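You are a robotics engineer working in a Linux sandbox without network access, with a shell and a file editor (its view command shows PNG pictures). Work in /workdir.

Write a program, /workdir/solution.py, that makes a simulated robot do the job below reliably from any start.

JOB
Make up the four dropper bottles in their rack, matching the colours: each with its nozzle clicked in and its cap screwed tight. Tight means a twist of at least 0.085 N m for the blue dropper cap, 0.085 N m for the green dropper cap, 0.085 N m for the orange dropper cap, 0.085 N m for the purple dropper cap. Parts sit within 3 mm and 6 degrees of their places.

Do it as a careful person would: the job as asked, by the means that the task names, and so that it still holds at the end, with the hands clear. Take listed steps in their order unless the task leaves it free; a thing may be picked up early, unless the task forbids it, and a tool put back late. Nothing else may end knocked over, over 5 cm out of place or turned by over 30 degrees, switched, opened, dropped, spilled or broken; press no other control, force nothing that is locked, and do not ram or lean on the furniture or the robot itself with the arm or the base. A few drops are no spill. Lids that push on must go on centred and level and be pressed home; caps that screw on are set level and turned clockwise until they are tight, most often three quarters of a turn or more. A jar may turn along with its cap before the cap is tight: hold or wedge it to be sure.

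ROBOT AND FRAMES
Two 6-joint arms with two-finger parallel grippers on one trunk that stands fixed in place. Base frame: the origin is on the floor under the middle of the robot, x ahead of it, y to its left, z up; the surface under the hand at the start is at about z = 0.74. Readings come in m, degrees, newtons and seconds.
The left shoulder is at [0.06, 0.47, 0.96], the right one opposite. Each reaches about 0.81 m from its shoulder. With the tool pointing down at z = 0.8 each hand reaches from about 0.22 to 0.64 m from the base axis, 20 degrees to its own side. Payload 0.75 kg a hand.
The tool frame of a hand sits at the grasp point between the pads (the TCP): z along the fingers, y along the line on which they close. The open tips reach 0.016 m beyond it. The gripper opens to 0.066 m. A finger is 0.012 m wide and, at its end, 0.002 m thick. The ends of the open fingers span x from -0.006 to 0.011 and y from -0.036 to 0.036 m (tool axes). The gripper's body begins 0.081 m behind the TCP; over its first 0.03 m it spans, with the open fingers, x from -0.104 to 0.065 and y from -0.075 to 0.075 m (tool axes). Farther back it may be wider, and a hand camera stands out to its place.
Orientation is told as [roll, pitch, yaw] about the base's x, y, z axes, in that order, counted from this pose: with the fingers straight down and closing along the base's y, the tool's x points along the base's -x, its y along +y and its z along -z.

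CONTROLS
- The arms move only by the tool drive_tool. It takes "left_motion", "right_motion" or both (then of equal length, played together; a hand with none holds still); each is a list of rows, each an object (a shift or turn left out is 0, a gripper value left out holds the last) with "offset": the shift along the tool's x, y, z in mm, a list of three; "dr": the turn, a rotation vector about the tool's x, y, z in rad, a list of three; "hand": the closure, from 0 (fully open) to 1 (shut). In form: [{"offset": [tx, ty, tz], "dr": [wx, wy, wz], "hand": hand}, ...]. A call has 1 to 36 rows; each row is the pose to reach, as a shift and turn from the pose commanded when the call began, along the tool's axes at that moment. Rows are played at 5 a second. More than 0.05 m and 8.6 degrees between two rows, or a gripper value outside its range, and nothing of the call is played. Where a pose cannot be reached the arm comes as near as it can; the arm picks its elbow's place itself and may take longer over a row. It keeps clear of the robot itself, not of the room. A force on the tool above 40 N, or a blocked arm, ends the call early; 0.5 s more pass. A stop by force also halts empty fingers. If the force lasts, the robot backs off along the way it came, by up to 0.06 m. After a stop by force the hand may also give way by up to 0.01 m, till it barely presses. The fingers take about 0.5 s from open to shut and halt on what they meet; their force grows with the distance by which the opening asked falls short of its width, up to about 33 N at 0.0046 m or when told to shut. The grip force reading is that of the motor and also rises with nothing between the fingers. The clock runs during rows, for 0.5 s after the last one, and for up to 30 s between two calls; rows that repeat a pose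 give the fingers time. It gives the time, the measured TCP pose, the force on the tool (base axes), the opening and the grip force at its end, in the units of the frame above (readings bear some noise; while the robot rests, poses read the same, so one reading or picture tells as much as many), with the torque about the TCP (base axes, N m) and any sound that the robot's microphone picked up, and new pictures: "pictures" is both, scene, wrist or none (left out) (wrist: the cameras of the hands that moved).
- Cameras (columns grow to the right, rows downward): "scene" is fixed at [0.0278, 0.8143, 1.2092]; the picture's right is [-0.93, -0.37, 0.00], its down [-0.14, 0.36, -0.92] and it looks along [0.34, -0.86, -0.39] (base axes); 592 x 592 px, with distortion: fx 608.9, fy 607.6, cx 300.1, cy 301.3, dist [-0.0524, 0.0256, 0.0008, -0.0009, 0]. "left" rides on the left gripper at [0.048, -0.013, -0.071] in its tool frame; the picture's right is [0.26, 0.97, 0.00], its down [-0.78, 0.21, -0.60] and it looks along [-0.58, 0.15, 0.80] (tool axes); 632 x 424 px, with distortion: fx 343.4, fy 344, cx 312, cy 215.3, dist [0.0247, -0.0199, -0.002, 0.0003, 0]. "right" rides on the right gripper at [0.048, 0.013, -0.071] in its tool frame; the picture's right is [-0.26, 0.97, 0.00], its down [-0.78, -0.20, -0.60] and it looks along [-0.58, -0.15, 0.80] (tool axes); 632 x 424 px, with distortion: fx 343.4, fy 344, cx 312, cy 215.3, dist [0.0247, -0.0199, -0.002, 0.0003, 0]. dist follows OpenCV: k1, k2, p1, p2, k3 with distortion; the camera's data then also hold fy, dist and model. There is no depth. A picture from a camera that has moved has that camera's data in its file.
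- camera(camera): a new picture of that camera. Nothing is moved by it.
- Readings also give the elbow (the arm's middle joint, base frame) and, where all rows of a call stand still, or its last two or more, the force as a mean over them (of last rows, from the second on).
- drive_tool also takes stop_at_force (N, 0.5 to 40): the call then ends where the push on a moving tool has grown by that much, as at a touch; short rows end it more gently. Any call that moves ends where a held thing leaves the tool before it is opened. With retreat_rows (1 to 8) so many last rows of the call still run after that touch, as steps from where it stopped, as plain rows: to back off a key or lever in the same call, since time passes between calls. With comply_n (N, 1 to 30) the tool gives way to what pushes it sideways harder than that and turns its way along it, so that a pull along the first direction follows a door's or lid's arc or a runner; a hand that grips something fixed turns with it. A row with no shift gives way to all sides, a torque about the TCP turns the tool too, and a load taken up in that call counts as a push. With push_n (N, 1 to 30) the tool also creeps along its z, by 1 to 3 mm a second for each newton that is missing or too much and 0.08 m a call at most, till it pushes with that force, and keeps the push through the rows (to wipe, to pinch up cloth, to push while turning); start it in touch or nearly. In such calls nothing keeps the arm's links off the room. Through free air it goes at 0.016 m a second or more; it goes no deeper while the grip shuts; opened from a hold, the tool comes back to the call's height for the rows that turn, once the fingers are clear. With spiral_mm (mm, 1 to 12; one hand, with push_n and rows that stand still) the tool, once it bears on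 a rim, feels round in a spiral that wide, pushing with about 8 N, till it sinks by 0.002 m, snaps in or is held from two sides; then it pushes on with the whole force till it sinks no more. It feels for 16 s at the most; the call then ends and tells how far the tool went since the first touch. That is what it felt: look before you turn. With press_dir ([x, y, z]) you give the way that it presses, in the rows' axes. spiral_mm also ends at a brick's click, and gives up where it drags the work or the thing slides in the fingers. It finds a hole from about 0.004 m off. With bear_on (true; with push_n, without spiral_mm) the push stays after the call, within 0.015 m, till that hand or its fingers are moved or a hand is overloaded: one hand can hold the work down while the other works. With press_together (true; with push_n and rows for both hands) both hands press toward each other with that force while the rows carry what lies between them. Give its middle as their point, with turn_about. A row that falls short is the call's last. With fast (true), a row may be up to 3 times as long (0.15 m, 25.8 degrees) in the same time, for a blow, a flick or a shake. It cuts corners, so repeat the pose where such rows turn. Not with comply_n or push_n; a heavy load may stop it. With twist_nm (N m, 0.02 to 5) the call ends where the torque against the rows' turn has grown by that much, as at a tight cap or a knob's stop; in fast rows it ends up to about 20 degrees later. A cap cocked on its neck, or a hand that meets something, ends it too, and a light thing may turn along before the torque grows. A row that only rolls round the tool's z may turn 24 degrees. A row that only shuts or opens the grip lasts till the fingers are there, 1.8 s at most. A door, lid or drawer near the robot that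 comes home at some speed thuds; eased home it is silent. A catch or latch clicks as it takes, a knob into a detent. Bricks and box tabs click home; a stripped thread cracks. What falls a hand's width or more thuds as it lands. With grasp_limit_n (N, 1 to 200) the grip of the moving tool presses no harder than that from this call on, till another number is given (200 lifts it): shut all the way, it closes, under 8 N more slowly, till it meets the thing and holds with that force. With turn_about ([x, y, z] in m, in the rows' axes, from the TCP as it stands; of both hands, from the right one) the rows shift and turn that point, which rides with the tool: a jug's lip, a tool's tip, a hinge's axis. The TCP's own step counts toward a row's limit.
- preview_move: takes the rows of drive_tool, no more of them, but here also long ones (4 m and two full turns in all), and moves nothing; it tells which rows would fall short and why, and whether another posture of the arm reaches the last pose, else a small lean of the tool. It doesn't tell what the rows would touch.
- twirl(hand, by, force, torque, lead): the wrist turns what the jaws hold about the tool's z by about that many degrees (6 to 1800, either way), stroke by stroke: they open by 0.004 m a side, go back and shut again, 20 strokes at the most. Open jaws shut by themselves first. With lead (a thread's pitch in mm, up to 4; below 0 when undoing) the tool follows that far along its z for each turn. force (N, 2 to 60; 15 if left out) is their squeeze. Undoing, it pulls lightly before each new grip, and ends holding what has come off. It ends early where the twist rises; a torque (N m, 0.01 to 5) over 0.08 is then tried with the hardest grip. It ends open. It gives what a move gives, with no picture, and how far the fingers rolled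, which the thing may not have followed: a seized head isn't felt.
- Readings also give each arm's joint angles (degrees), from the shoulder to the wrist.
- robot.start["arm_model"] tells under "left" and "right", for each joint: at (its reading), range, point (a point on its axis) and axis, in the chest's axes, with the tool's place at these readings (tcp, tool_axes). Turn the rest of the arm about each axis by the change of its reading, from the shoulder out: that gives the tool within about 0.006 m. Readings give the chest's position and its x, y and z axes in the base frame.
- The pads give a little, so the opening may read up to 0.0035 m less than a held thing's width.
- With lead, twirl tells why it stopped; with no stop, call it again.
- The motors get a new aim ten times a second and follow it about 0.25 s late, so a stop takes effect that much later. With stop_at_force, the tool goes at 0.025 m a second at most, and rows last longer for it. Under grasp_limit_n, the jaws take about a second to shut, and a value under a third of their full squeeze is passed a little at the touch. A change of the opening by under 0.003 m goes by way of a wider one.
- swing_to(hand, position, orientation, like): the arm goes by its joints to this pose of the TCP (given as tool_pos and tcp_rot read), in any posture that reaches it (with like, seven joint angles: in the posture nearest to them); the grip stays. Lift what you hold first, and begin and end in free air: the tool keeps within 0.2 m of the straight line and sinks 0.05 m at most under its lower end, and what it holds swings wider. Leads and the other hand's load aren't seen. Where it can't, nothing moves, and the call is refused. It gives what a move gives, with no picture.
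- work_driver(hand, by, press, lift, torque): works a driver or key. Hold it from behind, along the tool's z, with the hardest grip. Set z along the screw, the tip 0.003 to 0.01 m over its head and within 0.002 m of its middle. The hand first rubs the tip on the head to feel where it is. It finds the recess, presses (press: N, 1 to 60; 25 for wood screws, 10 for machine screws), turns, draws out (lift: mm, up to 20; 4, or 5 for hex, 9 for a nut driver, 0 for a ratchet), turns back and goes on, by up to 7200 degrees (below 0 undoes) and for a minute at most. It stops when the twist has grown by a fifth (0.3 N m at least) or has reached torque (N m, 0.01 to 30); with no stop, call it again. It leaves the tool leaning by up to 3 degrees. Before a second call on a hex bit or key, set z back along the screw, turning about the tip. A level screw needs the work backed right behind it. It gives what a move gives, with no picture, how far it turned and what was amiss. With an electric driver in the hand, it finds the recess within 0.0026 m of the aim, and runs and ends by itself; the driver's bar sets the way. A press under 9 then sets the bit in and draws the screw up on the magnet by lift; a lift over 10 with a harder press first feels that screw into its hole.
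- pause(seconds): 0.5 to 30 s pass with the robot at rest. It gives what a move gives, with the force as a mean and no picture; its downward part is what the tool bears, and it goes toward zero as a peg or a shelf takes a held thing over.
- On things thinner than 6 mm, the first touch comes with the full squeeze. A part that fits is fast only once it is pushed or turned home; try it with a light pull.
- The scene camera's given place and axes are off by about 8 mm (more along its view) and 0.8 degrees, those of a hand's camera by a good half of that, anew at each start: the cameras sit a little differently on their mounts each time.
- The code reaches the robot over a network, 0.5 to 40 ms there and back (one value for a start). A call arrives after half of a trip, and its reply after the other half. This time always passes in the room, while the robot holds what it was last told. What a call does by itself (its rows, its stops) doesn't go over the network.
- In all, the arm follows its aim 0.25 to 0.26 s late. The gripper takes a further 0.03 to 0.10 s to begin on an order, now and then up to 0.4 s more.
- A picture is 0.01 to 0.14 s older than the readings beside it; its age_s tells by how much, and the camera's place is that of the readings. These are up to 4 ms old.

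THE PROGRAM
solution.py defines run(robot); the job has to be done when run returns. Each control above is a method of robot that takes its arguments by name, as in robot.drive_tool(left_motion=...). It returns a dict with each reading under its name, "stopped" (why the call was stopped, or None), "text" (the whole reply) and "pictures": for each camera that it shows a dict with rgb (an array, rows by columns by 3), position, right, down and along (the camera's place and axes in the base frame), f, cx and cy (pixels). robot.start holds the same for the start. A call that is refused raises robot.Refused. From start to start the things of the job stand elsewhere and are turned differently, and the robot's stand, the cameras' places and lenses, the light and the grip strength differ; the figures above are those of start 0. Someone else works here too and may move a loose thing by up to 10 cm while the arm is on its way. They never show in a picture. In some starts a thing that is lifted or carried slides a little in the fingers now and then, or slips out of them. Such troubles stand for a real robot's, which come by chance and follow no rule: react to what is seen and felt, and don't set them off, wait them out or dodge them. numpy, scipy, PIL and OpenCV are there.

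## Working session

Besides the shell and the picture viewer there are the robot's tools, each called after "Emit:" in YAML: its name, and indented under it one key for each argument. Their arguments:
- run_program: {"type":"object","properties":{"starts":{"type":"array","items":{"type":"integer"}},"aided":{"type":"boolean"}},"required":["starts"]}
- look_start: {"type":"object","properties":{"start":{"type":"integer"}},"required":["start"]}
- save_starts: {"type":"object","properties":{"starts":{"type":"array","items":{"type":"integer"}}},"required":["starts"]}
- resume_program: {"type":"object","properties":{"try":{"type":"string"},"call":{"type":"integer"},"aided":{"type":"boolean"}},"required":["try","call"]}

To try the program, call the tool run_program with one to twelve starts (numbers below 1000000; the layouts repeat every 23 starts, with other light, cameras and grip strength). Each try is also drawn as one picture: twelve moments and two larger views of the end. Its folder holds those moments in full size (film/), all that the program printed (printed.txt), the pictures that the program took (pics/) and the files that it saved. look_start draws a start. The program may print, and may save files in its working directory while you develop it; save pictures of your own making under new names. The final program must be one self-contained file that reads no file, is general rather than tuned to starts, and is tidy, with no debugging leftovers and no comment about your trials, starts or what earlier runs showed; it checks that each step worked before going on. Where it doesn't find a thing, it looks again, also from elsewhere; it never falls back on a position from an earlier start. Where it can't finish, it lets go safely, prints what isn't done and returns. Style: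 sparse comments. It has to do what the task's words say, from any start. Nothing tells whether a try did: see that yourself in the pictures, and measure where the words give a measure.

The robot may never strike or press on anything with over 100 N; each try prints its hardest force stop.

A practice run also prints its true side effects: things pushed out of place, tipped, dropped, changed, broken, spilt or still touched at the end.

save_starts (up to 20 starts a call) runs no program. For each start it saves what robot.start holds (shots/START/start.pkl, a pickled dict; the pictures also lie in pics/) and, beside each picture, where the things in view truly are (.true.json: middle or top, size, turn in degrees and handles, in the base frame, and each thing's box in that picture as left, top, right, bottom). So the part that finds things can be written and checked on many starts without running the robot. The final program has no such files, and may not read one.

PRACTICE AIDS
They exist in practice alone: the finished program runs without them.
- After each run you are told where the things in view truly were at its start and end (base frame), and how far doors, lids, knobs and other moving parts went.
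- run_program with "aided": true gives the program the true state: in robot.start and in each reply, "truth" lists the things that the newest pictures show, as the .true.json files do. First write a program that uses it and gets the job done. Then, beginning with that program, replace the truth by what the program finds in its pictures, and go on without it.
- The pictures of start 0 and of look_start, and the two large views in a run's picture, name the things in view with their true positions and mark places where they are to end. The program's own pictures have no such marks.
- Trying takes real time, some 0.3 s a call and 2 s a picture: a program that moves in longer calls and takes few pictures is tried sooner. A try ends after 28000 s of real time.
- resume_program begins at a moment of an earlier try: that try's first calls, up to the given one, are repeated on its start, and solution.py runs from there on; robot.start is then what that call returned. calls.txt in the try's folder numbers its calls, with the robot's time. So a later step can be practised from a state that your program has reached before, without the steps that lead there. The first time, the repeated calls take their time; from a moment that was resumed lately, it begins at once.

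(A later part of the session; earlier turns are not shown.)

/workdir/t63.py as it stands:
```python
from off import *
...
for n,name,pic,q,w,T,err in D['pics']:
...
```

```bash
cd /workdir && cat src/h_world.py src/i_plan.py
```

```text
# The robot's own deck, as a height map.
DECK = np.where(CELLS[..., 0] < 0.215, 0.825, TABLE)


class World:
    """What is known of the table, and how much room the arms have over it."""

    def __init__(self, arms):
        self.arms, self.rack = arms, None
        self.parts = {(kind, colour): Part(kind, colour) for kind in PROFILES for colour in HUES}
        self.bottles = [self.parts['bottle', colour] for colour in HUES]
        self.ground = self.heights = self.cores = np.where(CELLS[..., 0] < 0.6, TABLE + 0.11, TABLE + 0.28)

    def other(self, arm):
        return self.arms[arm is self.arms[0]]

    def standing(self):
        return [part for part in self.parts.values() if part.p is not None and part.arm is None]

    def set_rack(self, rack):
        self.rack = rack
        self.heights = np.where(within_box(rack, rack[2], RACK_SIZE) > -0.002, RACK_TOP, np.maximum(self.ground, DECK))
        self.cores = cv2.erode(np.float32(self.heights), disc(0.006))

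    def home(self, part, colour=None):
        return well(self.rack, colour or part.colour, WELL_FLOOR + 0.034 + SEAT[part.kind])

    def bottle_for(self, part):
        return self.parts['bottle', part.colour]

    def cap_came_off(self, bottle):
        """The hand that lifted a bottle by its cap holds the cap alone."""
        arm, cap = bottle.arm, bottle.top
        cap.p, cap.axis, cap.arm, cap.placed, arm.held = bottle.p + SEAT['cap'] * bottle.axis, bottle.axis, arm, False, cap
        bottle.p, bottle.axis, bottle.arm, bottle.top, bottle.placed = self.home(bottle), UP, None, self.parts['nozzle', bottle.colour], True

    def full_rack(self):
        return [Part('bottle', b.colour, self.home(b), Part('cap', b.colour)) for b in self.bottles]

    def off_rim(self, p, reach):
        """The direction away from a rim or ledge that lies within this reach to one side of a place; else zero."""
        ahead, behind = [self.heights[cell_of(np.linspace(p, p + way * reach, 10))].max() for way in (1, -1)]
        return np.sign(behind - ahead) * unit(reach)

    def in_sight(self, arm, q, points):
        """Whether the camera of an arm in this posture shows each point, past the fingers and all parts."""
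        (p, R), (eye, axes) = arm.pose(q), arm.camera(q)
        rays, balls = points - eye, np.vstack([np.zeros(4)] + [part.balls() for part in self.standing()])
        balls = balls[np.linalg.norm(balls[:, None, :3] - points, axis=2).min(1) > balls[:, 3] + 0.004]
        framed = (abs(rays @ axes[:, :2]) < rays @ axes[:, 2:] * [0.8, 0.55]).all(1)
        return framed & ~screened(eye, points, balls) & ~hand(arm.width).hides(arm.cam_p, (points - p) @ R, 0.002, arm.held)

    def free_spots(self, part):
        """Flat places among the things on the table, with room around them."""
        others = np.array([other.p[:2] for other in self.standing() if other is not part] + [self.rack[:2]])
        known = np.vstack([others, CELLS[(self.heights > TABLE) & (self.heights < RACK_TOP + 0.01)][::20]])
        hull, heights = cv2.convexHull(np.float32(known)), np.float32(self.heights)
        uneven = cv2.dilate(heights, disc(0.03)) - cv2.erode(heights, disc(0.03))
        return [np.r_[p, self.heights[cell_of(p)]] for p in CELLS[60:230:10, 150:610:10].reshape(-1, 2)
                if uneven[cell_of(p)] < 0.001 and heights[cell_of(p)] < TRAY_RIM and cv2.pointPolygonTest(hull, tuple(p), True) > -0.01
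                and np.linalg.norm(others - p, axis=1).min() > 0.06]

    def room(self, arm, width=None, things=None, beside=None):
        """A function from joint angles to the least gap round the arm and, unless the things to avoid are named, its load.

        The map overstates rims and ledges, so grazing one counts as a very small gap."""
        shape, other = hand(arm.width if width is None else width), self.other(arm)
        q, other_width = beside or (other.q, other.width)
        other_elbow, other_wrist, other_p, other_R = other.links(q)
        other_shape = hand(other_width)
        other_skin = other_p + other_shape.skin @ other_R.T
        limb = np.c_[np.r_[np.linspace(other.shoulder, other_elbow, 6), np.linspace(other_elbow, other_wrist, 9)], [0.042] * 15]
        load = arm.held if things is None else None
        things = self.standing() + [other.held] * bool(other.held) if things is None else things
        balls = np.vstack([limb, np.r_[arm.shoulder - 0.03 * UP, 0.09]] + [part.balls() for part in things])
        tips, limb_steps = 0.006 * (shape.skin[:, 2] > 0.01), np.linspace(0, 1, 9)[:, None]

        def gap(q):
            elbow, wrist, p, R = arm.links(q)
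            skin = p + shape.skin @ R.T
            own = np.c_[elbow + (wrist - elbow) * limb_steps, [0.042] * 9]
            if load:
                own = np.vstack([own, load.balls(p, R)])
            low, cells = skin[:, 2] + tips, cell_of(skin)
            gaps = [np.maximum(low - self.heights[cells], np.minimum(low - self.cores[cells], 0.0032)), own[:, 2] - own[:, 3] - self.heights[cell_of(own)],
                    shape.distance(p, R, balls[:, :3]) - balls[:, 3],
                    np.linalg.norm(own[:, None, :3] - balls[:, :3], axis=2) - own[:, 3:] - balls[:, 3]]
            if norm(p - other_p) < 0.5:
                gaps += [shape.distance(p, R, other_skin), other_shape.distance(other_p, other_R, skin),
                         other_shape.distance(other_p, other_R, own[:, :3]) - own[:, 3]]
            return min(g.min() for g in gaps)

        return gap

    def route(self, arm, goal):
        """Stops of a clear way in joint space, raised or drawn back as little as will do."""
        gap = self.room(arm)
        ends = [(arm.pose(q)[0], gap(q)) for q in (arm.q, goal)]

        @functools.lru_cache(None)
        def clear(a, b, wide):
            for q in np.linspace(a, b, int(abs(np.subtract(b, a) * [2, 2, 2, 1, 1, .6]).max() / (4 * DEG)) + 2):
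                p = arm.pose(q)[0]
                if gap(q) < min([wide] + [g - 0.002 + 6 * wide * norm(p - end) for end, g in ends]):
                    return False
            return True

        def exits(q):
            p, R = arm.pose(q)
            lifted = [(lift, np.maximum(q - [0, lift * DEG, 0, 0, 0, 0], np.minimum(LOW, q))) for lift in (0, 7, 15, 27)]
            drawn = [(140 * back, arm.solve(p - back * R[:, 2], R, q, 4 * DEG)) for back in (0.05, 0.1)]
            return lifted + [way for way in drawn if way[1] is not None]

        ways = sorted(itertools.product(exits(arm.q), exits(goal)), key=lambda pair: pair[0][0] + pair[1][0])
        for wide, ((i, a), (j, b)) in itertools.product((0.025, 0.01), ways):
            for middle in ([], [np.r_[a[:3], b[3:]]], [np.r_[b[:3], a[3:]]], [np.r_[a[0], arm.rest[1:]], np.r_[b[0], arm.rest[1:]]]):
                stops = [tuple(q) for q in [arm.q] + [a] * (i > 0) + middle + [b] * (j > 0) + [goal]]
                if (not middle or i + j > 17) and all(clear(*leg, wide) for leg in zip(stops, stops[1:])):
                    return np.array(stops[1:])
        raise Fault('no clear way for the %s arm' % arm.name)


OPENING = {'bottle': 0.048, 'nozzle': 0.023, 'cap': 0.038}
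PADS, BACK, LIFT = np.array([0, 0, 0.01]), 0.045, 0.05
# Angles between the fingers and the part's axis, for carries from and to standing (1), lying (0) or upside down (-1).
LEANS = {(1, 1): (0, 6, 12, 18, 24, 29, 35, 40, 45, -20, -35), (0, 1): (-42, -48, -51, 48, 55, 59, 62),
         (0, 0): [way * lean for lean in range(42, 139, 12) for way in (1, -1)], (-1, 0): (128, 135, -135, -142)}
# The table leaves no room for more lean than this; a part that is set down a little askew rights itself.
MOST_LEAN = -40 * DEG, 51 * DEG
Grip = collections.namedtuple('Grip', 'p axis handle')


def attitude(axis):
    return int(round(axis[2] * 0.8))


def basis(z, y):
    y = unit(y - z * (y @ z))
    return np.c_[np.cross(y, z), y, z]


def lean_of(axis):
    return np.arctan2(-axis[0], -axis[2])


def in_hand(part, lean, upright=True):
    """The part's middle and axis in the axes of a tool that holds it, and what the fingers close on."""
    s, c = np.sin(lean * DEG), np.cos(lean * DEG)
    axis, handle = np.array([-s, 0, -c]), 'cap' if part.capped and upright else part.kind
    along, across = 0.004 * upright if handle == 'bottle' else SEAT['cap'] * part.capped - 0.0055, 0
    if handle == 'nozzle':  # The lower corner of the fingertips keeps just off the collar, or off the table.
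        along = 0.006 * c + max(0.008 * s, -0.003 * s) - 0.001 if upright else 0.002
        across = -0.0015 if upright else np.sign(s) * min(0.0035, 0.007 * abs(c))
    return Grip(PADS - axis * along + across * np.array([-c, 0, s]), axis, handle)


def holding(grip, pose, jaws):
    """The tool pose that puts a held part at a pose, with the jaws closing along the given line."""
    axis, lean = grip[1], lean_of(grip[1])
    if attitude(pose[1]) == 1 and abs(lean) < 68 * DEG:
        axis = ry(np.clip(lean, *MOST_LEAN) - lean) @ axis
    R = basis(pose[1], jaws) @ basis(axis, np.array([0., 1, 0])).T
    return pose[0] - R @ grip[0], R


class Planner:
    """Finds how to bring a part to its place, setting it down on the way if need be."""

    def __init__(self, world, part):
        self.world, self.part, self.rooms = world, part, {}
        self.margin, self.slack = (0.0005, 2 * DEG) if part.arm else (0.003, 0.)
        self.things, self.full_rack = [other for other in world.standing() if other is not part], world.full_rack()

    def room(self, arm, handle, p, full):
        things = tuple(other for other in self.things + self.full_rack * full if norm((other.p - p)[:2]) > 0.008)
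        if (arm, handle, things) not in self.rooms:
            self.rooms[arm, handle, things] = self.world.room(arm, OPENING[handle], things, (self.world.other(arm).rest, 0.066))
        return self.rooms[arm, handle, things]

    def stance(self, arm, grip, pose, full=False, bold=False):
        """The cost and joint angles of the best way to hold the part at a pose (with the rack as it is, or full), or None.

        A bold one may come very near other things, and have one finger higher than the other."""
        facing, lying, options = heading(arm.facing(pose[0])), attitude(pose[1]) == 0, []
        square, margin = unit(np.cross(pose[1], UP if lying else facing)), self.margin - 0.004 * bold
        rolls = (0, 8, -8, 16, -16, 24, -24) if bold else (0,)
        for turn in np.add.outer(rolls, (0, 180)).ravel() if lying else range(-180, 180, 15):
            p, R = holding(grip, pose, rot(pose[1] * turn * DEG) @ square)
            q = arm.solve(p, R, None, self.slack) if R[2, 2] < -0.3 else None
            if q is not None:
                strain = 4 * abs(R[:, 2] @ np.cross(UP, facing)) + 0.1 * abs(q[5]) + 10 * abs(R[2, 1]) * lying
                strain += 30 * max(0, 1.2 - q[2]) ** 2 + 20 * max(0, 0.55 - abs(q[4])) ** 2
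                options.append((strain, p, R, q))
        best, room = None, self.room(arm, grip.handle, pose[0], full)
        for strain, p, R, q in sorted(options, key=lambda option: option[0]):
            if best and best[0] < strain:
                break
            gap = room(q)
            if gap > margin:
                near = [arm.solve(p + way, R, q, 2 * self.slack) for way in (-BACK * R[:, 2], LIFT * UP)]
                if all(n is not None and room(n) > 2 * abs(margin) for n in near):
                    cost = strain + 12 * max(0, 1 - gap / 0.012) ** 2
                    best = (cost, q) if not best or cost < best[0] else best
        return best

    def shut_in(self):
        """Whether a full rack would leave no way to pick the part up."""
        part, stands = self.part, attitude(self.part.axis)
        leans = [lean for (start, _), leans in LEANS.items() if start == stands for lean in leans]
        return not any(self.stance(arm, in_hand(part, lean, stands == 1), part.pose(), True) for arm in self.world.arms for lean in leans)

    def plan(self, direct=True, bold=False):
        """The first carry on the way home: arm, grip, joint angles to pick up, and pose to set down (None for home).

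        None if there is no way."""
        part = self.part
        poses = [part.pose(), (self.world.home(part), UP)]

        @functools.lru_cache(None)
        def stance(arm, lean, upright, i):
            return self.stance(arm, in_hand(part, lean, upright), poses[i], i > 1 and part.kind != 'bottle', bold and i == 0)

        def carries(i, targets):
            stands = attitude(poses[i][1])
            for j, rest in targets.items():
                leans = LEANS.get((stands, attitude(poses[j][1])), ()) if j > 1 or stands == 1 and (direct or i) else ()
                for arm, lean in itertools.product(self.world.arms, leans):
                    first = stance(arm, lean, stands == 1, i)
                    second = first and stance(arm, lean, stands == 1, j)
                    if second:
                        awkward = (lean < 0) + abs(lean) / 25 if stands == 1 else lean in (-51, 62)
                        if attitude(poses[j][1]) == stands == 0:
                            awkward = abs(abs(lean) - 90) / 25
                        yield rest + 2 + first[0] + second[0] + awkward + 3 * norm(poses[i][0] - poses[j][0]), arm, lean, first[1], j

        targets, spots = {1: 0.}, None
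        for depth, axes in enumerate(([], [UP], [UP], attitudes(part.kind, True))):
            spots = spots or axes and self.spots()
            first = len(poses)
            poses += [(spot + UP * part.depth(axis), axis) for axis in axes for spot in spots]
            costs = {i: min((carry[0] for carry in carries(i, targets)), default=None) for i in range(first, len(poses))}
            targets.update({i: cost for i, cost in costs.items() if cost})
            best = min(carries(0, targets), key=lambda carry: carry[0], default=None)
            if best and (best[0] < 8 * (depth + 1) or depth > 1 + bold):
                _, arm, lean, q, j = best
                return arm, in_hand(part, lean, attitude(part.axis) == 1), q, poses[j] if j > 1 else None

    def spots(self):
        """A spread of free places: near the part, between the arms and near its home."""
        free, chosen = self.world.free_spots(self.part), []
        for wish, count in ((self.part.pose()[0], 6), (np.array([0.34, 0, TABLE]), 14), (self.world.home(self.part), 17)):
            for spot in sorted(free, key=lambda spot: norm(spot - wish)):
                if len(chosen) < count and all(norm(spot - other) > 0.045 for other in chosen):
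                    chosen.append(spot)
        return chosen

    def meeting(self, arm, grip):
        """Where the other hand can hold the bottle that an arm carries by its cap.

        Returns the joint angles to bring it there, the other hand's grip and joint angles, and those for twisting."""
        holder, options, best = self.world.other(arm), [], None
        side, upright = in_hand(self.part, 90, False), in_hand(self.part, 0)
        side = side._replace(p=side.p - 0.005 * UP)

        def stances(who, grip, spot, turn, steps_back):
            p, R = holding(grip, (spot, UP), heading(who.facing(spot) + (90 + turn) * DEG))
            return [who.solve(p - k * BACK * R[:, 2], R) for k in range(steps_back + 1)]

        for x, y, z in itertools.product((0.34, 0.38, 0.42, 0.46), (0.04, 0.1, -0.02), (0.85, 0.88, 0.91)):
            spot = np.array([x, arm.side * y, z])
            twisting = [q for turn in (50, 25, 0, -25, -50) for q in stances(arm, upright, spot, turn, turn == 50)]
            for turn, swivel in itertools.product((0, -20, 20), (0, -25, 25)):
                mine, theirs = stances(arm, grip, spot, swivel, 1) + twisting, stances(holder, side, spot, turn, 2)
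                if all(q is not None for q in mine + theirs) and min(abs(q[4]) for q in theirs[:2]) > 20 * DEG:
                    strain = 50 * (z - 0.85) + 0.05 * (abs(turn) + abs(swivel)) + 20 * max(0, 1.2 - min(q[2] for q in mine + theirs))
                    options.append((strain + 20 * max(0, 0.45 - abs(mine[0][4])), spot, mine, theirs))
        room = self.world.room(arm, OPENING['cap'], self.things, (holder.rest, 0.066))
        for strain, spot, mine, theirs in sorted(options, key=lambda option: option[0]):
            if best and best[0] < strain:
                break
            beside = [self.world.room(holder, OPENING['bottle'], self.things, (q, OPENING['cap'])) for q in mine]
            gaps = [room(q) for q in mine] + [gap(q) for gap in beside for q in theirs]
            gaps += [np.linalg.norm(other.balls()[:, :3] - spot + 0.034 * UP, axis=1).min() - 0.035 for other in self.things]
            cost = strain + 1000 * max(0, 0.015 - min(gaps))
            if min(gaps) > 0.006 and (not best or cost < best[0]):
                best = cost, mine[0], side, theirs[0], mine[2]
        if not best:
            raise Fault('no room to tighten the ' + self.part.top.name)
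        return best[1:]
```

```bash
cd /workdir && cat src/j_job.py src/l_run.py
```

```text
# Inward azimuth, radius, height, tilt and spin of the tool.
SURVEY = [(-15, .22, 1.08, -12, -10), (25, .22, 1.10, -12, 10), (55, .30, 1.10, -12, 25), (72, .45, 1.08, -8, 60),
          (42, .46, 1.02, 5, 10), (12, .42, 1.02, 5, 30), (-12, .42, 1.02, 0, -35)]
SIGHT = unit([-0.25, 0, 1])
# Height over its home at which a part stands on the rim that it has to pass, and at which it rests once past it.
RIM, REST = {'bottle': 0.016, 'nozzle': 0.007, 'cap': 0.013}, {'bottle': 0., 'nozzle': 0.0045, 'cap': 0.003}
# How far off the middle it still gets past that rim.
PLAY = {'bottle': 0.0015, 'nozzle': 0.0011, 'cap': 0.0018}


class Scout:
    """Moves the arms through free air and finds things."""

    def __init__(self, robot):
        self.robot = robot
        self.arms = [Arm(self, 'left'), Arm(self, 'right')]
        self.world = World(self.arms)
        self.sounds = ''

    def call(self, control, **arguments):
        try:
            reply = getattr(self.robot, control)(**arguments)
        except self.robot.Refused as refusal:
            raise Refusal('a move was refused: %s' % refusal)
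        if 'left_tool_pos' in reply:
            for arm in self.arms:
                arm.read(reply)
        self.sounds += str(reply.get('heard') or '')
        return reply

    def look(self, arm):
        self.call('pause', seconds=0.5)
        return View(arm, self.call('camera', camera=arm.name)['pictures'][arm.name], self.world.standing())

    def travel(self, arm, goal):
        for stop in self.world.route(arm, goal):
            start = arm.q
            for q in np.linspace(start, stop, int(abs(stop - start)[:5].max() / (50 * DEG)) + 2)[1:]:
                arm.glide(q)

    def park(self, arm):
        if abs(arm.q - arm.rest).max() > 3 * DEG:
            self.travel(arm, arm.rest)

    def free_hand(self, arm, width=0.066):
        """Make one empty hand ready, with the other out of its way."""
        self.park(self.world.other(arm))
        if abs(arm.width - width) > 0.002:
            arm.grip(width)

    def look_from(self, arm, postures):
        """A view from each posture that the arm can get to."""
        views = []
        for q in postures:
            with contextlib.suppress(Fault):
                self.travel(arm, q)
                views.append(self.look(arm))
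        return views

    def sweep(self, arm, shift=0):
        self.free_hand(arm)
        gap, postures = self.world.room(arm), []
        for azimuth, radius, z, tilt, spin in SURVEY:
            azimuth = -arm.side * (azimuth + shift) * DEG
            q = arm.solve(np.r_[arm.shoulder[:2], z] + heading(azimuth) * radius, tool(azimuth, tilt * DEG, arm.side * spin * DEG))
            if q is not None and gap(q) > 0.02:
                postures.append(q)
        return self.look_from(arm, postures)

    def orbit(self, arm, target, count, distances=(.23, .32), marks=None):
        """Views of a place (that show most of the marked points), in postures as unlike as can be."""
        self.free_hand(arm)
        gap, poses = self.world.room(arm), []
        for turn, tilt, spin, distance in itertools.product((-50, -25, 0, 25, 50), (-15, 10, 25, 42), range(-150, 151, 50), distances):
            R = tool(arm.facing(target) + turn * DEG, tilt * DEG, spin * DEG)
            q = arm.solve(target - R @ (arm.cam_p + unit(SIGHT - [0, 6 * arm.cam_p[1], 0]) * distance), R)
            if q is not None and gap(q) > 0.025 and unit(target - arm.camera(q)[0])[2] < -0.68:
                poses.append(q)
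        if marks is not None:
            poses = sorted(poses, key=lambda q: -self.world.in_sight(arm, q, marks).sum())[:max(count, len(poses) // 3)]
        chosen, tour = [arm.q], [arm.q]
        while len(chosen) <= min(count, len(poses)):
            chosen.append(max(poses, key=lambda q: min(norm((q - c) * [3, 2, 1.5, 1, 1, .5]) for c in chosen)))
        chosen.pop(0)
        while chosen:
            tour.append(chosen.pop(int(np.argmin([norm(q - tour[-1]) for q in chosen]))))
        return self.look_from(arm, tour[1:])

    def nearer(self, p):
        return min(self.arms, key=lambda arm: norm(p - arm.shoulder))

    def survey(self):
        world, views = self.world, []
        for arm in sorted(self.arms, key=lambda arm: -abs(arm.pose()[0][1])):
            self.park(arm)
        for shift in (0, 14, -12):
            views += self.sweep(self.arms[0], shift) + self.sweep(self.arms[1], shift)
            rack, _ = sight_rack(views, 0.06)
            if rack is not None:
                break
        else:
            raise Fault('the rack was not found')
        for arm in self.arms[::-1]:
            views += self.orbit(arm, np.r_[rack[:2], RACK_TOP], 9)
        rack, sights = sight_rack(views, 0.07)
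        rack, self.rms = calibrate(self.arms, sights, rack)
        for view in views:
            view.place()
        leaflet = chart_leaflet(views)
        world.ground = np.maximum(chart_trays(views), TABLE if leaflet is None else leaflet)
        world.set_rack(rack)
        self.spot(views, list(world.parts.values()))

    def spot(self, views, parts):
        """Search pictures for lost parts."""
        for colour in HUES:
            wanted = [part for part in parts if part.colour == colour]
            taken = [part.p for part in self.world.standing() if not part.lost]
            for part, pose in search(views, wanted, self.world.heights, taken).items() if wanted else []:
                (part.p, part.axis), part.lost = pose, False

    def spot_in_rack(self, views, part):
        """Whether a bottle stands in some well, or a nozzle or cap rests on its bottle."""
        world, bottle = self.world, self.world.bottle_for(part)
        places = [world.home(part, colour) + REST[part.kind] * UP for colour in (HUES if part is bottle else [part.colour] * bottle.placed)]
        for shift, tilt in ((0.0015, 0.01), (0.004, 0.15)) if places else ():
            fits = [part.fit(nearest_views(views, p, 4), p, UP, [shift] * 3 + [tilt] * 3, reach=0.008) for p in places]
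            p, axis, score = max(fits, key=lambda fit: fit[2])
            self.note('stock', part, p, axis, score, None)
            if score > 0.5:
                part.p, part.axis, part.lost = p, axis if axis[2] < np.cos(5 * DEG) else UP, False
                part.placed = part is bottle and part.axis is UP and norm(p - world.home(part)) < 0.005
                return True
        return False

    def find(self, part):
        """Look for a part round its last place, then all over the table."""
        places, views = [np.array([x, y, TABLE]) for x in (0.33, 0.55) for y in (0, 0.22, -0.22, 0.45, -0.45)], []
        if part.p is not None:
            last = np.r_[part.p[:2], TABLE]
            places = [last] + sorted(places, key=lambda p: norm(p - last))
        for place in places:
            views = views[-8:] + self.orbit(self.nearer(place), place, 4, (.3, .36))
            if not self.spot_in_rack(views, part):
                self.spot(views, [part])
            if not part.lost:
                return
        part.p = None
        raise Fault('the %s was not found' % part.name)

    def take_stock(self):
        """Look at the rack again, and at what stands in it."""
        world = self.world
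        place = np.r_[world.rack[:2], RACK_TOP]
        marks = np.array([world.home(bottle) + z * UP for bottle in world.bottles for z in (-0.01, 0.02, 0.05)])
        views = self.orbit(self.nearer(place), place, 4, (.26, .32, .38), marks)
        rack, sights = sight_rack(views, 0.015)
        if len(sights) < 2:
            views += self.sweep(self.arms[0]) + self.sweep(self.arms[1])
            rack, sights = sight_rack(views, 0.015)
        if not sights:
            raise Fault('the rack was not found')
        world.set_rack(fit_rack(sights, rack))
        for part in world.parts.values():
            if (part.lost or part.placed and part.kind == 'bottle') and not self.spot_in_rack(views, part):
                part.lost, part.placed = True, False
        self.spot(views, [part for part in world.parts.values() if part.lost])

    def note(self, *what):
        pass


def run(robot):
    job = Job(robot)
    try:
        job.work()
    except Exception as fault:
        print('Stopping: %s.' % fault)
    job.let_go()
    undone = job.undone()
    print('Not done: %s.' % '; '.join(undone) if undone else 'All four bottles are made up.')
```

```bash
cd /workdir && cat src/k_work.py
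```

```text
SQUEEZE = {'bottle': 24, 'nozzle': 28, 'cap': 24}
CLEAR = {'bottle': 0.028, 'nozzle': 0.025, 'cap': 0.038}
GIRTH = {'bottle': (0.025, 0.033), 'nozzle': (0.007, 0.016), 'cap': (0.0165, 0.024)}
COLLAR = 0.0122


class Handler(Scout):
    """Picks parts up and puts them down."""

    def holds(self, arm):
        return arm.handle is not None and GIRTH[arm.handle][0] < arm.width < GIRTH[arm.handle][1]

    def check_grip(self, arm, part):
        if not self.holds(arm):
            raise Fault('the %s is not in the fingers' % part.name)

    def hover(self, arm, q):
        """The view from just short of a grip."""
        p, R = arm.pose(q)
        self.travel(arm, arm.solve(p - BACK * R[:, 2], R, q, 4 * DEG))
        return self.look(arm)

    def close_on(self, arm, part, grip, pose):
        p, R = holding(grip, pose, arm.pose(arm.target)[1][:, 1])
        if attitude(pose[1]) == 0:
            p = p + 0.005 * self.world.off_rim(pose[0], R[:, 1] * (arm.width / 2 + 0.006))
        arm.settle(p - 0.014 * R[:, 2], R, PADS, 0.0015, 0.002, 4)
        arm.move(p - 0.002 * R[:, 2], R)
        arm.settle(p, R, PADS, 0.0009, 0.001, 6)
        arm.handle = grip.handle
        if part.kind == 'nozzle':
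            self.pinch(arm, attitude(pose[1]))
        arm.grip(0, SQUEEZE[grip.handle])
        self.check_grip(arm, part)

    def pinch(self, arm, stands):
        """Shut gently on a nozzle. Squeezed at the edge of its collar, a standing one would shoot out: go higher then."""
        if stands == 0:
            arm.plunge(0.002, 2.5)
        arm.grip(0, 5)
        for _ in range(2):
            self.note('pinch', None, arm.width, None, None, None)
            if stands == 1 and arm.width > COLLAR:
                p, R = arm.pose()
                arm.grip(OPENING['nozzle'])
                arm.settle(p + 0.0015 * UP, R, PADS, 0.0007, 0.0006, 6)
                arm.grip(0, 5)

    def entrust(self, arm, part, pose):
        """From now on the part rides with this hand."""
        p, R = arm.pose()
        if part.arm:
            part.arm.held = None
        part.p, part.axis, part.arm, arm.held = (pose[0] - p) @ R * [1, 0, 1], unit(pose[1] @ R * [1, 0, 1]), arm, part
        part.placed = False
        self.note('gripped', part, part.p, part.axis, 0, None)

    def release(self, arm):
        part, width = arm.held, OPENING[arm.handle]
        if part:
            part.p, part.axis = part.pose()
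            part.arm = arm.held = None
        arm.relax()
        arm.grip(width)
        arm.handle = None
        self.back_off(arm)

    def lift(self, arm, by=LIFT * UP):
        """Go clear in a straight line, or else up from the shoulder."""
        try:
            arm.shift(by)
        except Fault:
            arm.follow(np.linspace(arm.q, arm.q - [0, 5 * DEG, 0, 0, 0, 0], 5)[1:])

    def back_off(self, arm):
        self.lift(arm, -BACK * arm.pose()[1][:, 2])

    def pick(self, arm, part, grip, q):
        """Pick a part up. Returns False if it turns out to lie elsewhere."""
        self.free_hand(arm, OPENING[grip.handle])
        view, before = self.hover(arm, q), part.pose()
        p, axis, score = fit_resting(part, [view], *before)
        if part.kind != 'bottle' and attitude(axis):
            flipped = fit_resting(part, [view], before[0], -before[1])
            p, axis, score = flipped if flipped[2] > score + 0.1 else (p, axis, score)
        self.note('hover', part, p, axis, score, view)
        if score < 0.55:
            if part.placed:
                raise Fault('the %s is not where it was' % part.name)
            part.lost = True
            self.spot([view], [part])
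            return False
        part.p, part.axis = p, axis
        if norm(p - before[0]) > 0.01 or axis @ before[1] < np.cos(12 * DEG):
            return False
        self.close_on(arm, part, grip, (p, axis))
        self.entrust(arm, part, (p, axis))
        self.lift(arm)
        return True

    def weigh_up(self, arm, view):
        """Measure how the held part sits in the fingers. Returns whether that is still much as it was."""
        part, before = arm.held, arm.held.axis
        self.check_grip(arm, part)

        def fit(turn, slide):
            p, axis = PADS + ry(turn) @ (part.p + slide * part.axis - PADS), ry(turn) @ part.axis
            return part.fit([view], view.tcp + view.tool @ p, view.tool @ axis, [.001, .0004, .001, .02, .04, .02], view.tool)

        p, axis, score = fit(0, 0)
        if score < 0.6:
            other = max((fit(turn * DEG, slide) for turn in range(-90, 91, 15) for slide in (-0.006, 0, 0.006)), key=lambda f: f[2])
            if other[2] > score + 0.12:
                p, axis, score = other
        self.note('held', part, p, axis, score, view)
        if score < 0.25:
            raise Fault('the %s is not seen in the fingers' % part.name)
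        part.p, part.axis = (p - view.tcp) @ view.tool, axis @ view.tool
        return part.axis @ before > np.cos(10 * DEG)

    def above(self, arm, pose, height):
        """The tool pose that holds the part over a pose."""
        return holding((arm.held.p, arm.held.axis), (pose[0] + height * UP, pose[1]), arm.pose(arm.target)[1][:, 1])

    def viewpoint(self, arm, pose, mark):
        """Joint angles that hold the part a little over a pose, with the marked points in sight."""
        part, views = arm.held, []
        stance = Planner(self.world, part).stance(arm, Grip(part.p, part.axis, arm.handle), pose)
        if stance:
            (p, R), gap = arm.pose(stance[1]), self.world.room(arm)
            for up, ahead, aside in itertools.product((0, .01, .025, .04), (0, .012, .025, .04, .055, -.025), (0, -.02, .02, -.04, .04)):
                offset = aside * R[:, 1] - ahead * np.cross(UP, R[:, 1])
                at = p + (CLEAR[part.kind] + up) * UP + offset
                way = [arm.solve(at - share * offset, R, stance[1], 2 * DEG) for share in (0, 0.5)]
                if all(q is not None for q in way) and gap(way[0]) > 0.006 and gap(way[1]) > 0.002:
                    views.append((self.world.in_sight(arm, way[0], mark).mean() - 4 * norm(at - p), way[0]))
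        if not views:
            raise Fault('no room to put down the ' + part.name)
        return max(views, key=lambda view: view[0])[1]

    def bring(self, arm, pose, mark):
        """Carry the held part to over a pose and see how it sits. Returns that view."""
        for _ in range(3):
            self.travel(arm, self.viewpoint(arm, pose, mark))
            view = self.look(arm)
            if self.weigh_up(arm, view):
                return view
        raise Fault('the %s keeps slipping' % arm.held.name)

    def go_over(self, arm, pose, height):
        """Bring the held part to a height over a pose, crossing high up."""
        part = arm.held
        arm.move(*self.above(arm, pose, max(height + 0.008, part.pose()[0][2] - pose[0][2] - 0.003)))
        arm.settle(*self.above(arm, pose, height), part.p - part.axis * part.height / 2)

    def set_down(self, arm, pose):
        part = arm.held
        self.bring(arm, pose, pose[0][None])
        self.go_over(arm, pose, 0.004)
        arm.plunge(0.01)
        self.release(arm)
        part.p, part.axis = np.r_[part.p[:2], pose[0][2]], pose[1]

    def put_away(self, arm):
        """Set the held part down on the nearest free spot: as it is seen in the fingers, else by feel."""
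        part = arm.held
        planner = Planner(self.world, part)
        spots = planner.spots()
        with contextlib.suppress(Fault):
            self.weigh_up(arm, self.look(arm))
            for axis, spot in itertools.product([UP] + attitudes(part.kind, True), spots):
                pose = spot + UP * part.depth(axis), axis
                if planner.stance(arm, Grip(part.p, part.axis, arm.handle), pose):
                    return self.set_down(arm, pose)
        drop, room = 0.015 + part.height + 0.03 * part.capped, self.world.room(arm, OPENING[arm.handle], planner.things)
        for spot, tilt in itertools.product(spots, (0, 20, 40)):
            way = [arm.solve(spot + (0.022 + up) * UP, tool(arm.facing(spot), tilt * DEG)) for up in (drop, drop / 2, 0)]
            if self.holds(arm) and all(q is not None and room(q) > 0.005 for q in way):
                self.travel(arm, way[0])
                return arm.sink(drop)

    def let_go(self):
        """After a fault: put down what is held, free both hands and draw them back."""
        for arm in sorted(self.arms, key=lambda arm: arm.held is not None):
            with contextlib.suppress(Fault):
                if arm.held and self.holds(arm):
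                    arm.relax()
                    self.lift(arm)
                    self.put_away(arm)
            with contextlib.suppress(Fault):
                if arm.held:
                    arm.held.lost = True
                if arm.handle:
                    self.release(arm)
                elif self.world.room(arm)(arm.q) < 0.015:
                    arm.relax()
                    self.back_off(arm)
                self.park(arm)


# The roll joint's give in N m per radian; its torque (of which friction takes up to 0.05 N m) that is enough, and plenty.
ROLL_STIFFNESS, TIGHT, PLENTY = 8.5, 0.16, 0.26


class Job(Handler):
    """Makes up the bottles."""

    def sight_rack(self, view, ring):
        """Measure the rack by its rings, unless the one that matters is hidden and no other shows."""
        rack = self.world.rack
        for _ in range(2):
            rings = {colour: ring_rays(view, colour, well(rack, colour)) for colour in HUES}
            if sum(map(len, rings.values())) < 10:
                if self.world.in_sight(view.arm, view.q, ring).mean() > 0.55:
                    raise Fault('the rack is not where it was')
                return
            rack = fit_rack([(view, rings)], rack)
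        self.note('rack', None, rack, ring_misses(view, rings, rack), [len(r) for r in rings.values()], view)
        self.world.set_rack(rack)

    def sight_bottle(self, view, bottle):
        """Measure a bottle that stands in its well."""
        home = self.world.home(bottle)
        p, axis, score = bottle.fit([view], np.r_[bottle.p[:2], home[2]], UP, [.005, .005, .0012, .01, .01, .01])
        self.note('home', bottle, p, axis, score, view)
        if score < 0.45 or norm(p - home) > 0.007:
            raise Fault('the %s is not in its well' % bottle.name)
        bottle.p, bottle.axis = p, UP

    def approach(self, arm):
        """Carry the held part to over its place. Returns that place as seen from there."""
        part, world = arm.held, self.world
        bottle = world.bottle_for(part)
        if part is bottle:
            ring = well(world.rack, part.colour) + RING * circle(16)
            self.sight_rack(self.bring(arm, (world.home(part), UP), ring), ring)
            return world.home(part)
        mark = np.vstack([bottle.p + UP * z + 0.008 * circle(8) for z in (0.034, 0.05 if bottle.top else 0.034)])
        self.sight_bottle(self.bring(arm, (bottle.p + UP * SEAT[part.kind], UP), mark), bottle)
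        return bottle.p + UP * SEAT[part.kind]

    def touch_down(self, arm, home, aim):
        """Lower the held part at an offset from its place. Returns the offset that it came to, and its height over that place."""
        part = arm.held
        rim, rest = RIM[part.kind], REST[part.kind]
        reach = (home - arm.shoulder) * [1, 1, 0]
        slant = (arm.shoulder[2] - home[2]) * reach / (reach @ reach)
        over = lambda: part.pose()[0][2] - home[2]
        self.go_over(arm, (home + aim + slant * 0.004, UP), rim + 0.003)
        self.check_grip(arm, part)
        p, axis = part.pose()
        landing = (p - axis * part.height / 2 - home - slant * (over() - rim + 0.001)) * [1, 1, 0]
        if not arm.plunge(over() - rim + 0.004):
            arm.relax()
            if rim - rest > 0.005:
                with contextlib.suppress(Blocked):
                    arm.settle(*self.above(arm, (home + landing + slant * 0.003, UP), rest + 0.003), part.p, 0.001, 0.002, 4)
            arm.plunge(0.01)
        self.note('felt', part, *part.pose(), over(), None)
        return landing, over()

    def insert(self, arm, below, seats=lambda: True):
        """Touch down where the opening most likely is, until the held part gets below a height and seats. Returns where."""
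        play = PLAY[arm.held.kind]
        spots = 0.45 * play * np.mgrid[-9:10, -9:10, :1].reshape(3, -1).T
        near = lambda offsets: 1 / (1 + ((offsets / play) ** 2).sum(-1) ** 2)
        odds = np.ones(len(spots))
        for spread in (1.4, 2, 2.6):
            home, limit = self.approach(arm), below
            for _ in range(7):
                landing, height = self.touch_down(arm, home, spots[np.argmax(near(spots[:, None] - spots) @ (odds * near(spots / spread)))])
                if height < limit:
                    if seats():
                        return home + landing
                    limit = height - 0.001
                odds *= 1 - 0.9 * near(spots - landing)
            self.lift(arm, 0.03 * UP)
        raise Fault('the %s does not go in' % arm.held.name)

    def seat_bottle(self, arm, bottle):
        if bottle.capped and not bottle.tight:
            self.tighten(arm, bottle)
        self.insert(arm, 0.007)
        self.release(arm)
        self.sight_bottle(self.look(arm), bottle)
        bottle.placed = True

    def seat_nozzle(self, arm, nozzle):
        bottle, self.sounds = self.world.bottle_for(nozzle), ''

        def clicks():
            for force in range(6, min(17 + 4 * nozzle.faults, 25), 2):
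                if 'snap' not in self.sounds:
                    arm.press(force)
            self.note('press %d' % force, nozzle, *nozzle.pose(), nozzle.pose()[0][2] - bottle.p[2] - SEAT['nozzle'], None)
            return 'snap' in self.sounds

        try:
            self.insert(arm, 0.01, clicks)
        finally:
            if 'snap' in self.sounds:
                bottle.take_on(nozzle)
        self.release(arm)
        self.sight_bottle(self.look(arm), bottle)

    def seat_cap(self, arm, cap):
        """Set a cap on and run it down its thread, stroke by stroke."""
        bottle, middle = self.world.bottle_for(cap), self.insert(arm, 0.007)
        middle[2], jaws = cap.pose()[0][2] - 0.001, bearing(arm.pose()[1][:, 1])
        grip = cap.p * [1, 0, 1], unit(cap.axis * [1, 0, 1]) if abs(lean_of(cap.axis)) > 3 * DEG else -UP
        room = self.world.room(arm, 0.032, [part for part in self.world.standing() if part is not bottle])
        step, spans = 7.5 * DEG, []

        def pose(k, back=0.):
            p, R = holding(grip, (middle, UP), heading(jaws + k * step))
            return p - back * R[:, 2], R

        for way in (-1, 1):
            k, before = 0, arm.q
            while (q := arm.solve(*pose(k + way), before, 3 * DEG)) is not None and abs(q - before).max() < 20 * DEG:
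                if room(q) < 0.003 or arm.solve(*pose(k + way, BACK), q, 3 * DEG) is None:
                    break
                k, before = k + way, q
            spans.append(k)
        bottle.take_on(cap)
        k, turned = 0, 0
        while turned < min(420 * DEG / step, 12 * (spans[1] - spans[0])):
            if k == spans[0]:
                arm.relax()
                arm.grip(0.032)
                arm.follow(arm.through(map(pose, range(k, spans[1] + 1))))
                k = spans[1]
                arm.settle(*pose(k), grip[0], 0.001, 0.0015, 5)
                arm.grip(0, SQUEEZE['cap'])
            self.check_grip(arm, cap)
            stroke = range(k - 1, max(k - 4, spans[0]) - 1, -1)
            arm.press(4, list(map(pose, stroke)))
            k, turned = stroke[-1], turned + len(stroke)
            self.note('turn', cap, arm.pose()[0] + arm.pose()[1] @ grip[0], UP, 0, None)
        self.release(arm)
        self.sight_bottle(self.look(arm), bottle)

    def join_in(self, arm, bottle, grip, q):
        """Grip a bottle that the other hand holds. Returns its pose as this arm sees it."""
        view, model = self.hover(arm, q), bottle if grip.handle == 'cap' else Part('bottle', bottle.colour)
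        depth = 0.005 if model is bottle else 0.0004  # From the side, things in the room behind may pass for the label's edges.
        p, axis, score = model.fit([view], *bottle.pose(), [.005, .005, depth, .04, .04, .04], view.axes, 0.01)
        self.note('join', bottle, p, axis, score, view)
        self.check_grip(bottle.arm, bottle)
        if score < 0.2 and model is not bottle:
            self.world.cap_came_off(bottle)
        if score < 0.4:
            raise Fault('the %s is not seen in the other hand' % bottle.name)
        self.close_on(arm, bottle, grip, (p, axis))
        return p, axis

    def tighten(self, arm, bottle):
        """A bottle spins in its well, so the other hand holds it beside the rack for the last twist."""
        holder, planner = self.world.other(arm), Planner(self.world, bottle)
        grips = [in_hand(bottle, lean_of(bottle.axis) / DEG + more) for more in (0, 3, -3)]
        there, side, to_hold, to_twist = planner.meeting(arm, grips[0])
        homeward = min(grips, key=lambda grip: (planner.stance(arm, grip, (self.world.home(bottle), UP)) or [np.inf])[0])
        self.travel(arm, there)
        if not self.weigh_up(arm, self.look(arm)):
            raise Fault('the %s has slipped in the fingers' % bottle.name)
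        holder.grip(OPENING['bottle'])
        self.entrust(holder, bottle, self.join_in(holder, bottle, side, to_hold))
        self.release(arm)
        self.join_in(arm, bottle, in_hand(bottle, 0), to_twist)
        self.twist(arm, bottle)
        self.release(arm)
        self.entrust(arm, bottle, self.join_in(arm, bottle, homeward, there))
        self.release(holder)
        self.park(holder)

    def twist(self, arm, bottle):
        """Roll the hand clockwise until the cap resists enough. Beyond that the pads slip, which spares the thread."""
        start, roll, loads = arm.target, np.eye(6)[5] * 8 * DEG, [0.] * 3
        for stroke in range(9):
            for k in range(1, 13):
                arm.follow([start + k * roll])
                self.check_grip(arm, bottle)
                self.check_grip(bottle.arm, bottle)
                loads.append((ROLL_STIFFNESS * (arm.aim - arm.q)[5] - arm.torque @ arm.pose()[1][:, 2]) / 2)
                self.note('twist', bottle, arm.torque @ arm.pose()[1][:, 2], loads[-1], 0, None)
                if np.median(loads[-4:]) > TIGHT and min(loads[-4:]) > 0.7 * TIGHT or np.mean(loads[-2:]) > PLENTY:
                    bottle.tight = True
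                    return
            arm.relax()
            arm.grip(0.032)
            arm.follow([start])
            if np.median(loads[-12:]) > 0.7 * TIGHT:
                bottle.arm.grip(0)
            arm.grip(0, 200 if np.median(loads[-12:]) > 0.7 * TIGHT else SQUEEZE['cap'])
        raise Fault('the %s does not get tight' % bottle.top.name)

    def fetch(self, part, direct=True):
        """One carry of a part, to its place or to somewhere on the way; or else of a part that hems it in."""
        if part.lost:
            self.find(part)
        near = [other for other in self.world.standing() if not other.placed and not other.lost and 0 < norm(other.p - part.p) < 0.09]
        near.sort(key=lambda other: norm(other.p - part.p))
        for part, direct, bold in [(part, direct, False)] + [(other, False, False) for other in near] + [(part, direct, True)]:
            if plan := Planner(self.world, part).plan(direct, bold):
                break
        else:
            raise Fault('no way to take hold of a part')
        arm, grip, q, pose = plan
        if self.pick(arm, part, grip, q):
            if pose is None:
                getattr(self, 'seat_' + part.kind)(arm, part)
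            else:
                self.set_down(arm, pose)

    def next_steps(self):
        """The parts to work on, best first. Far wells go first, since the hand leans over the nearer ones."""
        world, steps = self.world, []
        for bottle in world.bottles:
            stage = 0 if not bottle.placed else 1 if not bottle.top else 2 if not bottle.capped else 3 if not bottle.tight else 4
            if stage < 4:
                part = world.parts[('bottle', 'nozzle', 'cap', 'bottle')[stage], bottle.colour]
                home = world.home(part)
                steps.append(((part.faults // 2, stage, -norm(home - self.nearer(home if part.lost else part.p).shoulder)), part))
        return [part for _, part in sorted(steps, key=lambda step: step[0]) if part.faults < 6 and part.tries < 25]

    def attempt(self, part, direct=True):
        part.tries += 1
        try:
            self.fetch(part, direct)
        except Exception as fault:
            print('Trying again: %s.' % fault)
            self.note('fault', None, fault, None, None, None)
            part.faults += 1
            self.let_go()
            with contextlib.suppress(Fault):
                self.take_stock()

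    def work(self):
        self.survey()
        for part in self.world.standing():
            for _ in range(4):
                if part.kind != 'bottle' and not part.placed and part.p is not None and Planner(self.world, part).shut_in():
                    self.attempt(part, direct=False)
        self.finish()

    def finish(self):
        while steps := self.next_steps():
            self.attempt(steps[0])
            if not self.next_steps():
                self.take_stock()

    def undone(self):
        return [text % bottle.colour for bottle in self.world.bottles for text, done in (
            ('the %s bottle is not in its well', bottle.placed), ('the %s nozzle is not clicked in', bottle.top),
            ('the %s cap is not screwed tight', bottle.tight)) if not done]
```

```bash
cd /workdir && mkdir -p old/v7 && cp src/*.py old/v7/ && cat t63.py && ls -la /tmp/survey.pkl && cat dev/e7.py && cat dev/dbg.py dev/g3.py && free -m && ls runs | tail -5
```

```text
from off import *
import resource,sys,time
mem('start')
D=pickle.load(open('/tmp/survey.pkl','rb')); job=types.SimpleNamespace(robot=types.SimpleNamespace(start=D['start']))
A=[Arm(job,'left'),Arm(job,'right')]; views=[]; mem('loaded')
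for n,name,pic,q,w,T,err in D['pics']:
    a=A[name=='right']; a.q,a.width=q,w; views.append(View(a,pic))
mem('views %d'%len(views))
rack,sights=sight_rack(views,0.07); mem('rack')
rack,rms=calibrate(A,sights,rack); mem('cal'); print(rack,np.median(rms))
for v in views: v.place()
leaf=chart_leaflet(views); mem('leaflet')
G=chart_trays(views); mem('trays')
W=World(A); W.ground=np.maximum(G,leaf); W.set_rack(rack)
Scout.spot(types.SimpleNamespace(world=W),views,list(W.parts.values())); mem('spot'); print([p.p for p in W.parts.values()][::3])
-rw-r--r-- 1 agent agent 28493533 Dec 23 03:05 /tmp/survey.pkl
def run(robot):
    J=DJob(robot); np.set_printoptions(precision=2)
    for a in J.arms: a.glide(a.rest)
    arm=J.arms[1]
    def swing_aim(aim):
        _,_,p,R=chain(aim); arm.aim=aim
        J.call('swing_to',hand=arm.name,position=(p+arm.shoulder).tolist(),orientation=Rotation.from_matrix(R@TOOL_DOWN).as_euler('xyz',degrees=True).tolist(),like=np.insert(aim*arm.signs/DEG,2,0.).tolist())
    try:
      for q in(np.array([44,50,42,20,66,-58.])*DEG,np.array([50,46,60,0,32,0.])*DEG):
        arm.glide(q-np.array([0,12,-10,0,0,0])*DEG)
        for mode in('rows1','rows6','ramp','swing'):
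            arm.swing(q-np.array([0,4,0,0,0,0])*DEG); arm.swing(q); mid=arm.q+lag(arm.q,0); P(mode,(arm.q-q)/DEG)
            for d in((0,0),(.8,.2),(-.8,-.2),(.8,.2),(-.8,-.2),(1.3,0),(1.3,0),(-1.0,0),(-1,0)):
                aim=mid+np.array([0,d[0],0,0,d[1],0])*DEG; q0=arm.q; t=J.r['clock']
                if mode=='swing': swing_aim(aim)
                elif mode=='ramp': arm.send(list(np.linspace(arm.aim,aim,5)[1:]))
                else: arm.send([aim]*int(mode[4:]))
                P('  ',d,(arm.q-q0)/DEG,arm.force,'%.1f'%(J.r['clock']-t))
    except Exception: P(traceback.format_exc()[-620:])


import pickle, time, traceback
np.set_printoptions(precision=1,suppress=True,linewidth=200)
OUT=open('out.txt','w')
def P(*a): print(*a,file=OUT,flush=True)
def overlay(v,part,p,axis,size=240):
    c=v.project(p); half=(part.height*0.7+0.012+0.01*bool(part.top))*v.K[0,0]/max(.03,(p-v.eye)@v.axes[:,2]); k=size/2/half
    im=cv2.warpAffine(v.rgb[...,::-1].copy(),np.array([[k,0,size/2-k*c[0]],[0,k,size/2-k*c[1]]]),(size,size),flags=cv2.INTER_CUBIC)
    im=((im/255.)**.7*255).astype(np.uint8)
    for col,pts,uv,n in part.outline(v,p,axis):
        s=v.sees(pts,0.0004,part); o=v.edges(col,uv,n,2)
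        for u,nn,ss,oo in zip(uv,n,s,o):
            cv2.circle(im,tuple(int(x) for x in np.clip(((u-c)*k+size/2)*4,-9999,9999)),4,(0,255,255) if ss and abs(oo)<1 else (0,0,255) if ss else (255,255,0),-1,cv2.LINE_AA,2)
    return im
class DJob(Job):
    def __init__(s,robot):
        s.T={}; s.n=0; s.LOG=[]; s.PICS=[]; s.NOTES=[]; s.IMS=[]; s.truth(robot.start); s.r=robot.start; s.t0=time.time(); super().__init__(robot)
    def truth(s,r):
        for t in r.get('truth') or []: s.T[t['name'].replace(' dropper','')]=t
    def call(s,what,**kw):
        pre=[(a.aim.copy(),a.q.copy(),a.way.copy(),a.target.copy(),a.trim.copy(),a.push.copy()) for a in s.arms]
        try: r=super().call(what,**kw)
        except Exception as e: P('   !!',s.n,what,repr(e)[:200]); raise
        s.n+=1; s.r=r; s.truth(r)
        s.LOG.append((what,kw,{k:v for k,v in r.items() if k not in('pictures','text','truth')},pre,[a.q.copy() for a in s.arms]))
        if r.get('stopped') or r.get('heard'): P('   !',s.n,what,r.get('stopped'),r.get('heard'))
        return r
    def look(s,arm):
        s.call('pause',seconds=0.5); pic=s.call('camera',camera=arm.name)['pictures'][arm.name]; s.PICS.append((s.n,arm.name,pic,arm.q.copy(),arm.width,dict(s.T),arm.errors.copy()))
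        v=View(arm,pic,s.world.standing()); v.n=s.n; v.rgb=cv2.undistort(np.asarray(pic['rgb']),v.K,np.asarray(pic['dist'],float)); return v
    def note(s,what,part,p,axis,score,view):
        if what=='fault': P(s.n,'FAULT',type(p).__name__,p,'@',' < '.join(f.name for f in traceback.extract_tb(p.__traceback__)[::-1][:5])); return
        if what=='pinch': P(s.n,'pinch %.1f'%(p*1e3)); return
        s.NOTES.append((s.n,what,part and part.name,p,axis,score,dict(s.T)))
        if part is None: P(s.n,what,(p[:2]*1e3),'%.1f'%(p[2]/DEG),'rms %.2f'%np.sqrt(np.mean(axis**2)),score); return
        if what in('twist','turn'):
            c,b=s.T[part.colour+' cap'],s.T[part.colour+' bottle']
            P(s.n,what,'rel %d bot y%d t%d'%((c['yaw']-b['yaw']+180)%360-180,b['yaw'],b['tilt']),'dz %.0f'%((c['centre'][2]-b['centre'][2])*1e3),'T %.2f load %.2f'%(p,axis) if what=='twist' else p*1e3); return
        t=s.T.get(part.name); a=part.arm
        d='' if not t or what=='gripped' else 'err %s t%d y%d'%((p-t['centre'])*1e3,t['tilt'],t['yaw'])
        loc=''
        if a: tp,R=a.pose(); lp,la=(p,axis) if what=='gripped' else ((p-tp)@R,axis@R); loc='%s loc %s lean %.0f/%.0f w %.1f F %.0f'%(a.name[0],lp*1e3,np.arctan2(-la[0],-la[2])/DEG,la[1]/DEG,a.width*1e3,a.force[2])
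        if a and what[:5] in('press','felt'): loc='F %.0f'%a.force[2]
        if what in('over','felt') and part.kind!='bottle' or what[:5]=='press':
            b=s.T[part.colour+' bottle']; n=s.T[part.colour+(' nozzle' if part.kind=='cap' else ' bottle')]; loc='rel %s bt%d '%((np.array(t['centre'])-n['centre'])[:2]*1e3,b['tilt'])+loc
        P(s.n,what,part.name,'' if what=='gripped' else p*1e3,'%.2f'%score if view or what=='stock' else '%.1f'%(score*1e3),d,loc)
        if view:
            im=overlay(view,part,p,axis); cv2.putText(im,'%d %s %.2f'%(s.n,what,score),(3,14),0,.5,(0,255,0),1); s.IMS.append(im)
    def attempt(s,part,direct=True):
        super().attempt(part,direct); s.save('n%d'%s.n); P('--',s.n,part.name,'clock %.0f real %.0f'%(s.r.get('clock',0),time.time()-s.t0))
        if sum(p.faults for p in s.world.parts.values())>=MAXF: raise Fault('dev stop')
    def survey(s):
        if s.world.rack is None:
            super().survey(); s.save('n%d'%s.n); P('--',s.n,'survey rms %.2f'%np.median(s.rms),'lost',[p.name for p in s.world.parts.values() if p.lost],'err',[(p.name,(p.p-s.T[p.name]['centre'])*1e3) for p in s.world.standing() if p.name in s.T and norm(p.p-s.T[p.name]['centre'])>.007],'odd',[(p.name,p.axis) for p in s.world.standing() if p.axis[2]<.9])
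    def save(s,name):
        W=s.world; pickle.dump(dict(start={k:s.robot.start[k] for k in s.robot.start if k!='truth'},arms=[{k:v for k,v in a.__dict__.items() if k not in('job','held')} for a in s.arms],
            parts={k:{x:(y.kind if x=='top' and y else y) for x,y in p.__dict__.items() if x!='arm'} for k,p in W.parts.items()},ground=W.ground,rack=W.rack,n=s.n,T=s.T),open(name+'.pkl','wb')); P('saved',name,s.n)
    @classmethod
    def restore(cls,robot,file):
        S=pickle.load(open(file,'rb')); now=robot.start; robot.start=S['start']; s=cls(robot); s.n=S['n']; s.T=S['T']
        for a,d in zip(s.arms,S['arms']): a.__dict__.update(d)
        for k,d in S['parts'].items():
            p=s.world.parts[k]; p.__dict__.update({x:y for x,y in d.items() if x in('p','axis','lost','placed','tight')})
            if d.get('top'): p.top=s.world.parts[d['top'],k[1]]
            if d.get('done') and k[0]=='bottle': p.placed=True
            elif d.get('done'): s.world.parts['bottle',k[1]].take_on(p)
        s.world.ground=S['ground']; s.world.set_rack(S['rack']); return s
    def dump(s):
        pickle.dump(dict(start=s.robot.start,pics=s.PICS,log=s.LOG,T=s.T,notes=s.NOTES),open('data.pkl','wb')); pickle.dump(s.IMS,open('ims.pkl','wb')); P('calls %d pics %d clock %.0f real %.0f cpu %.0f'%(s.n,len(s.PICS),s.r.get('clock',0),time.time()-s.t0,time.process_time()))
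def begin(robot):
    if len(robot.start.get('pictures',{}))==3: return DJob(robot)
    return DJob.restore(robot,open('/workdir/resume.txt').read().strip())
MAXF=9
def run(robot):
    J=begin(robot)
    try:
        J.work(); J.let_go(); P('UNDONE',J.undone())
    except Exception: P(traceback.format_exc()[-620:])
    finally: J.dump()
               total        used        free      shared  buff/cache   available
Mem:            3984         367        3587          13         262        3617
Swap:              0           0           0
043_start81
043_start82
043_start86
043_start89
044_start73
```

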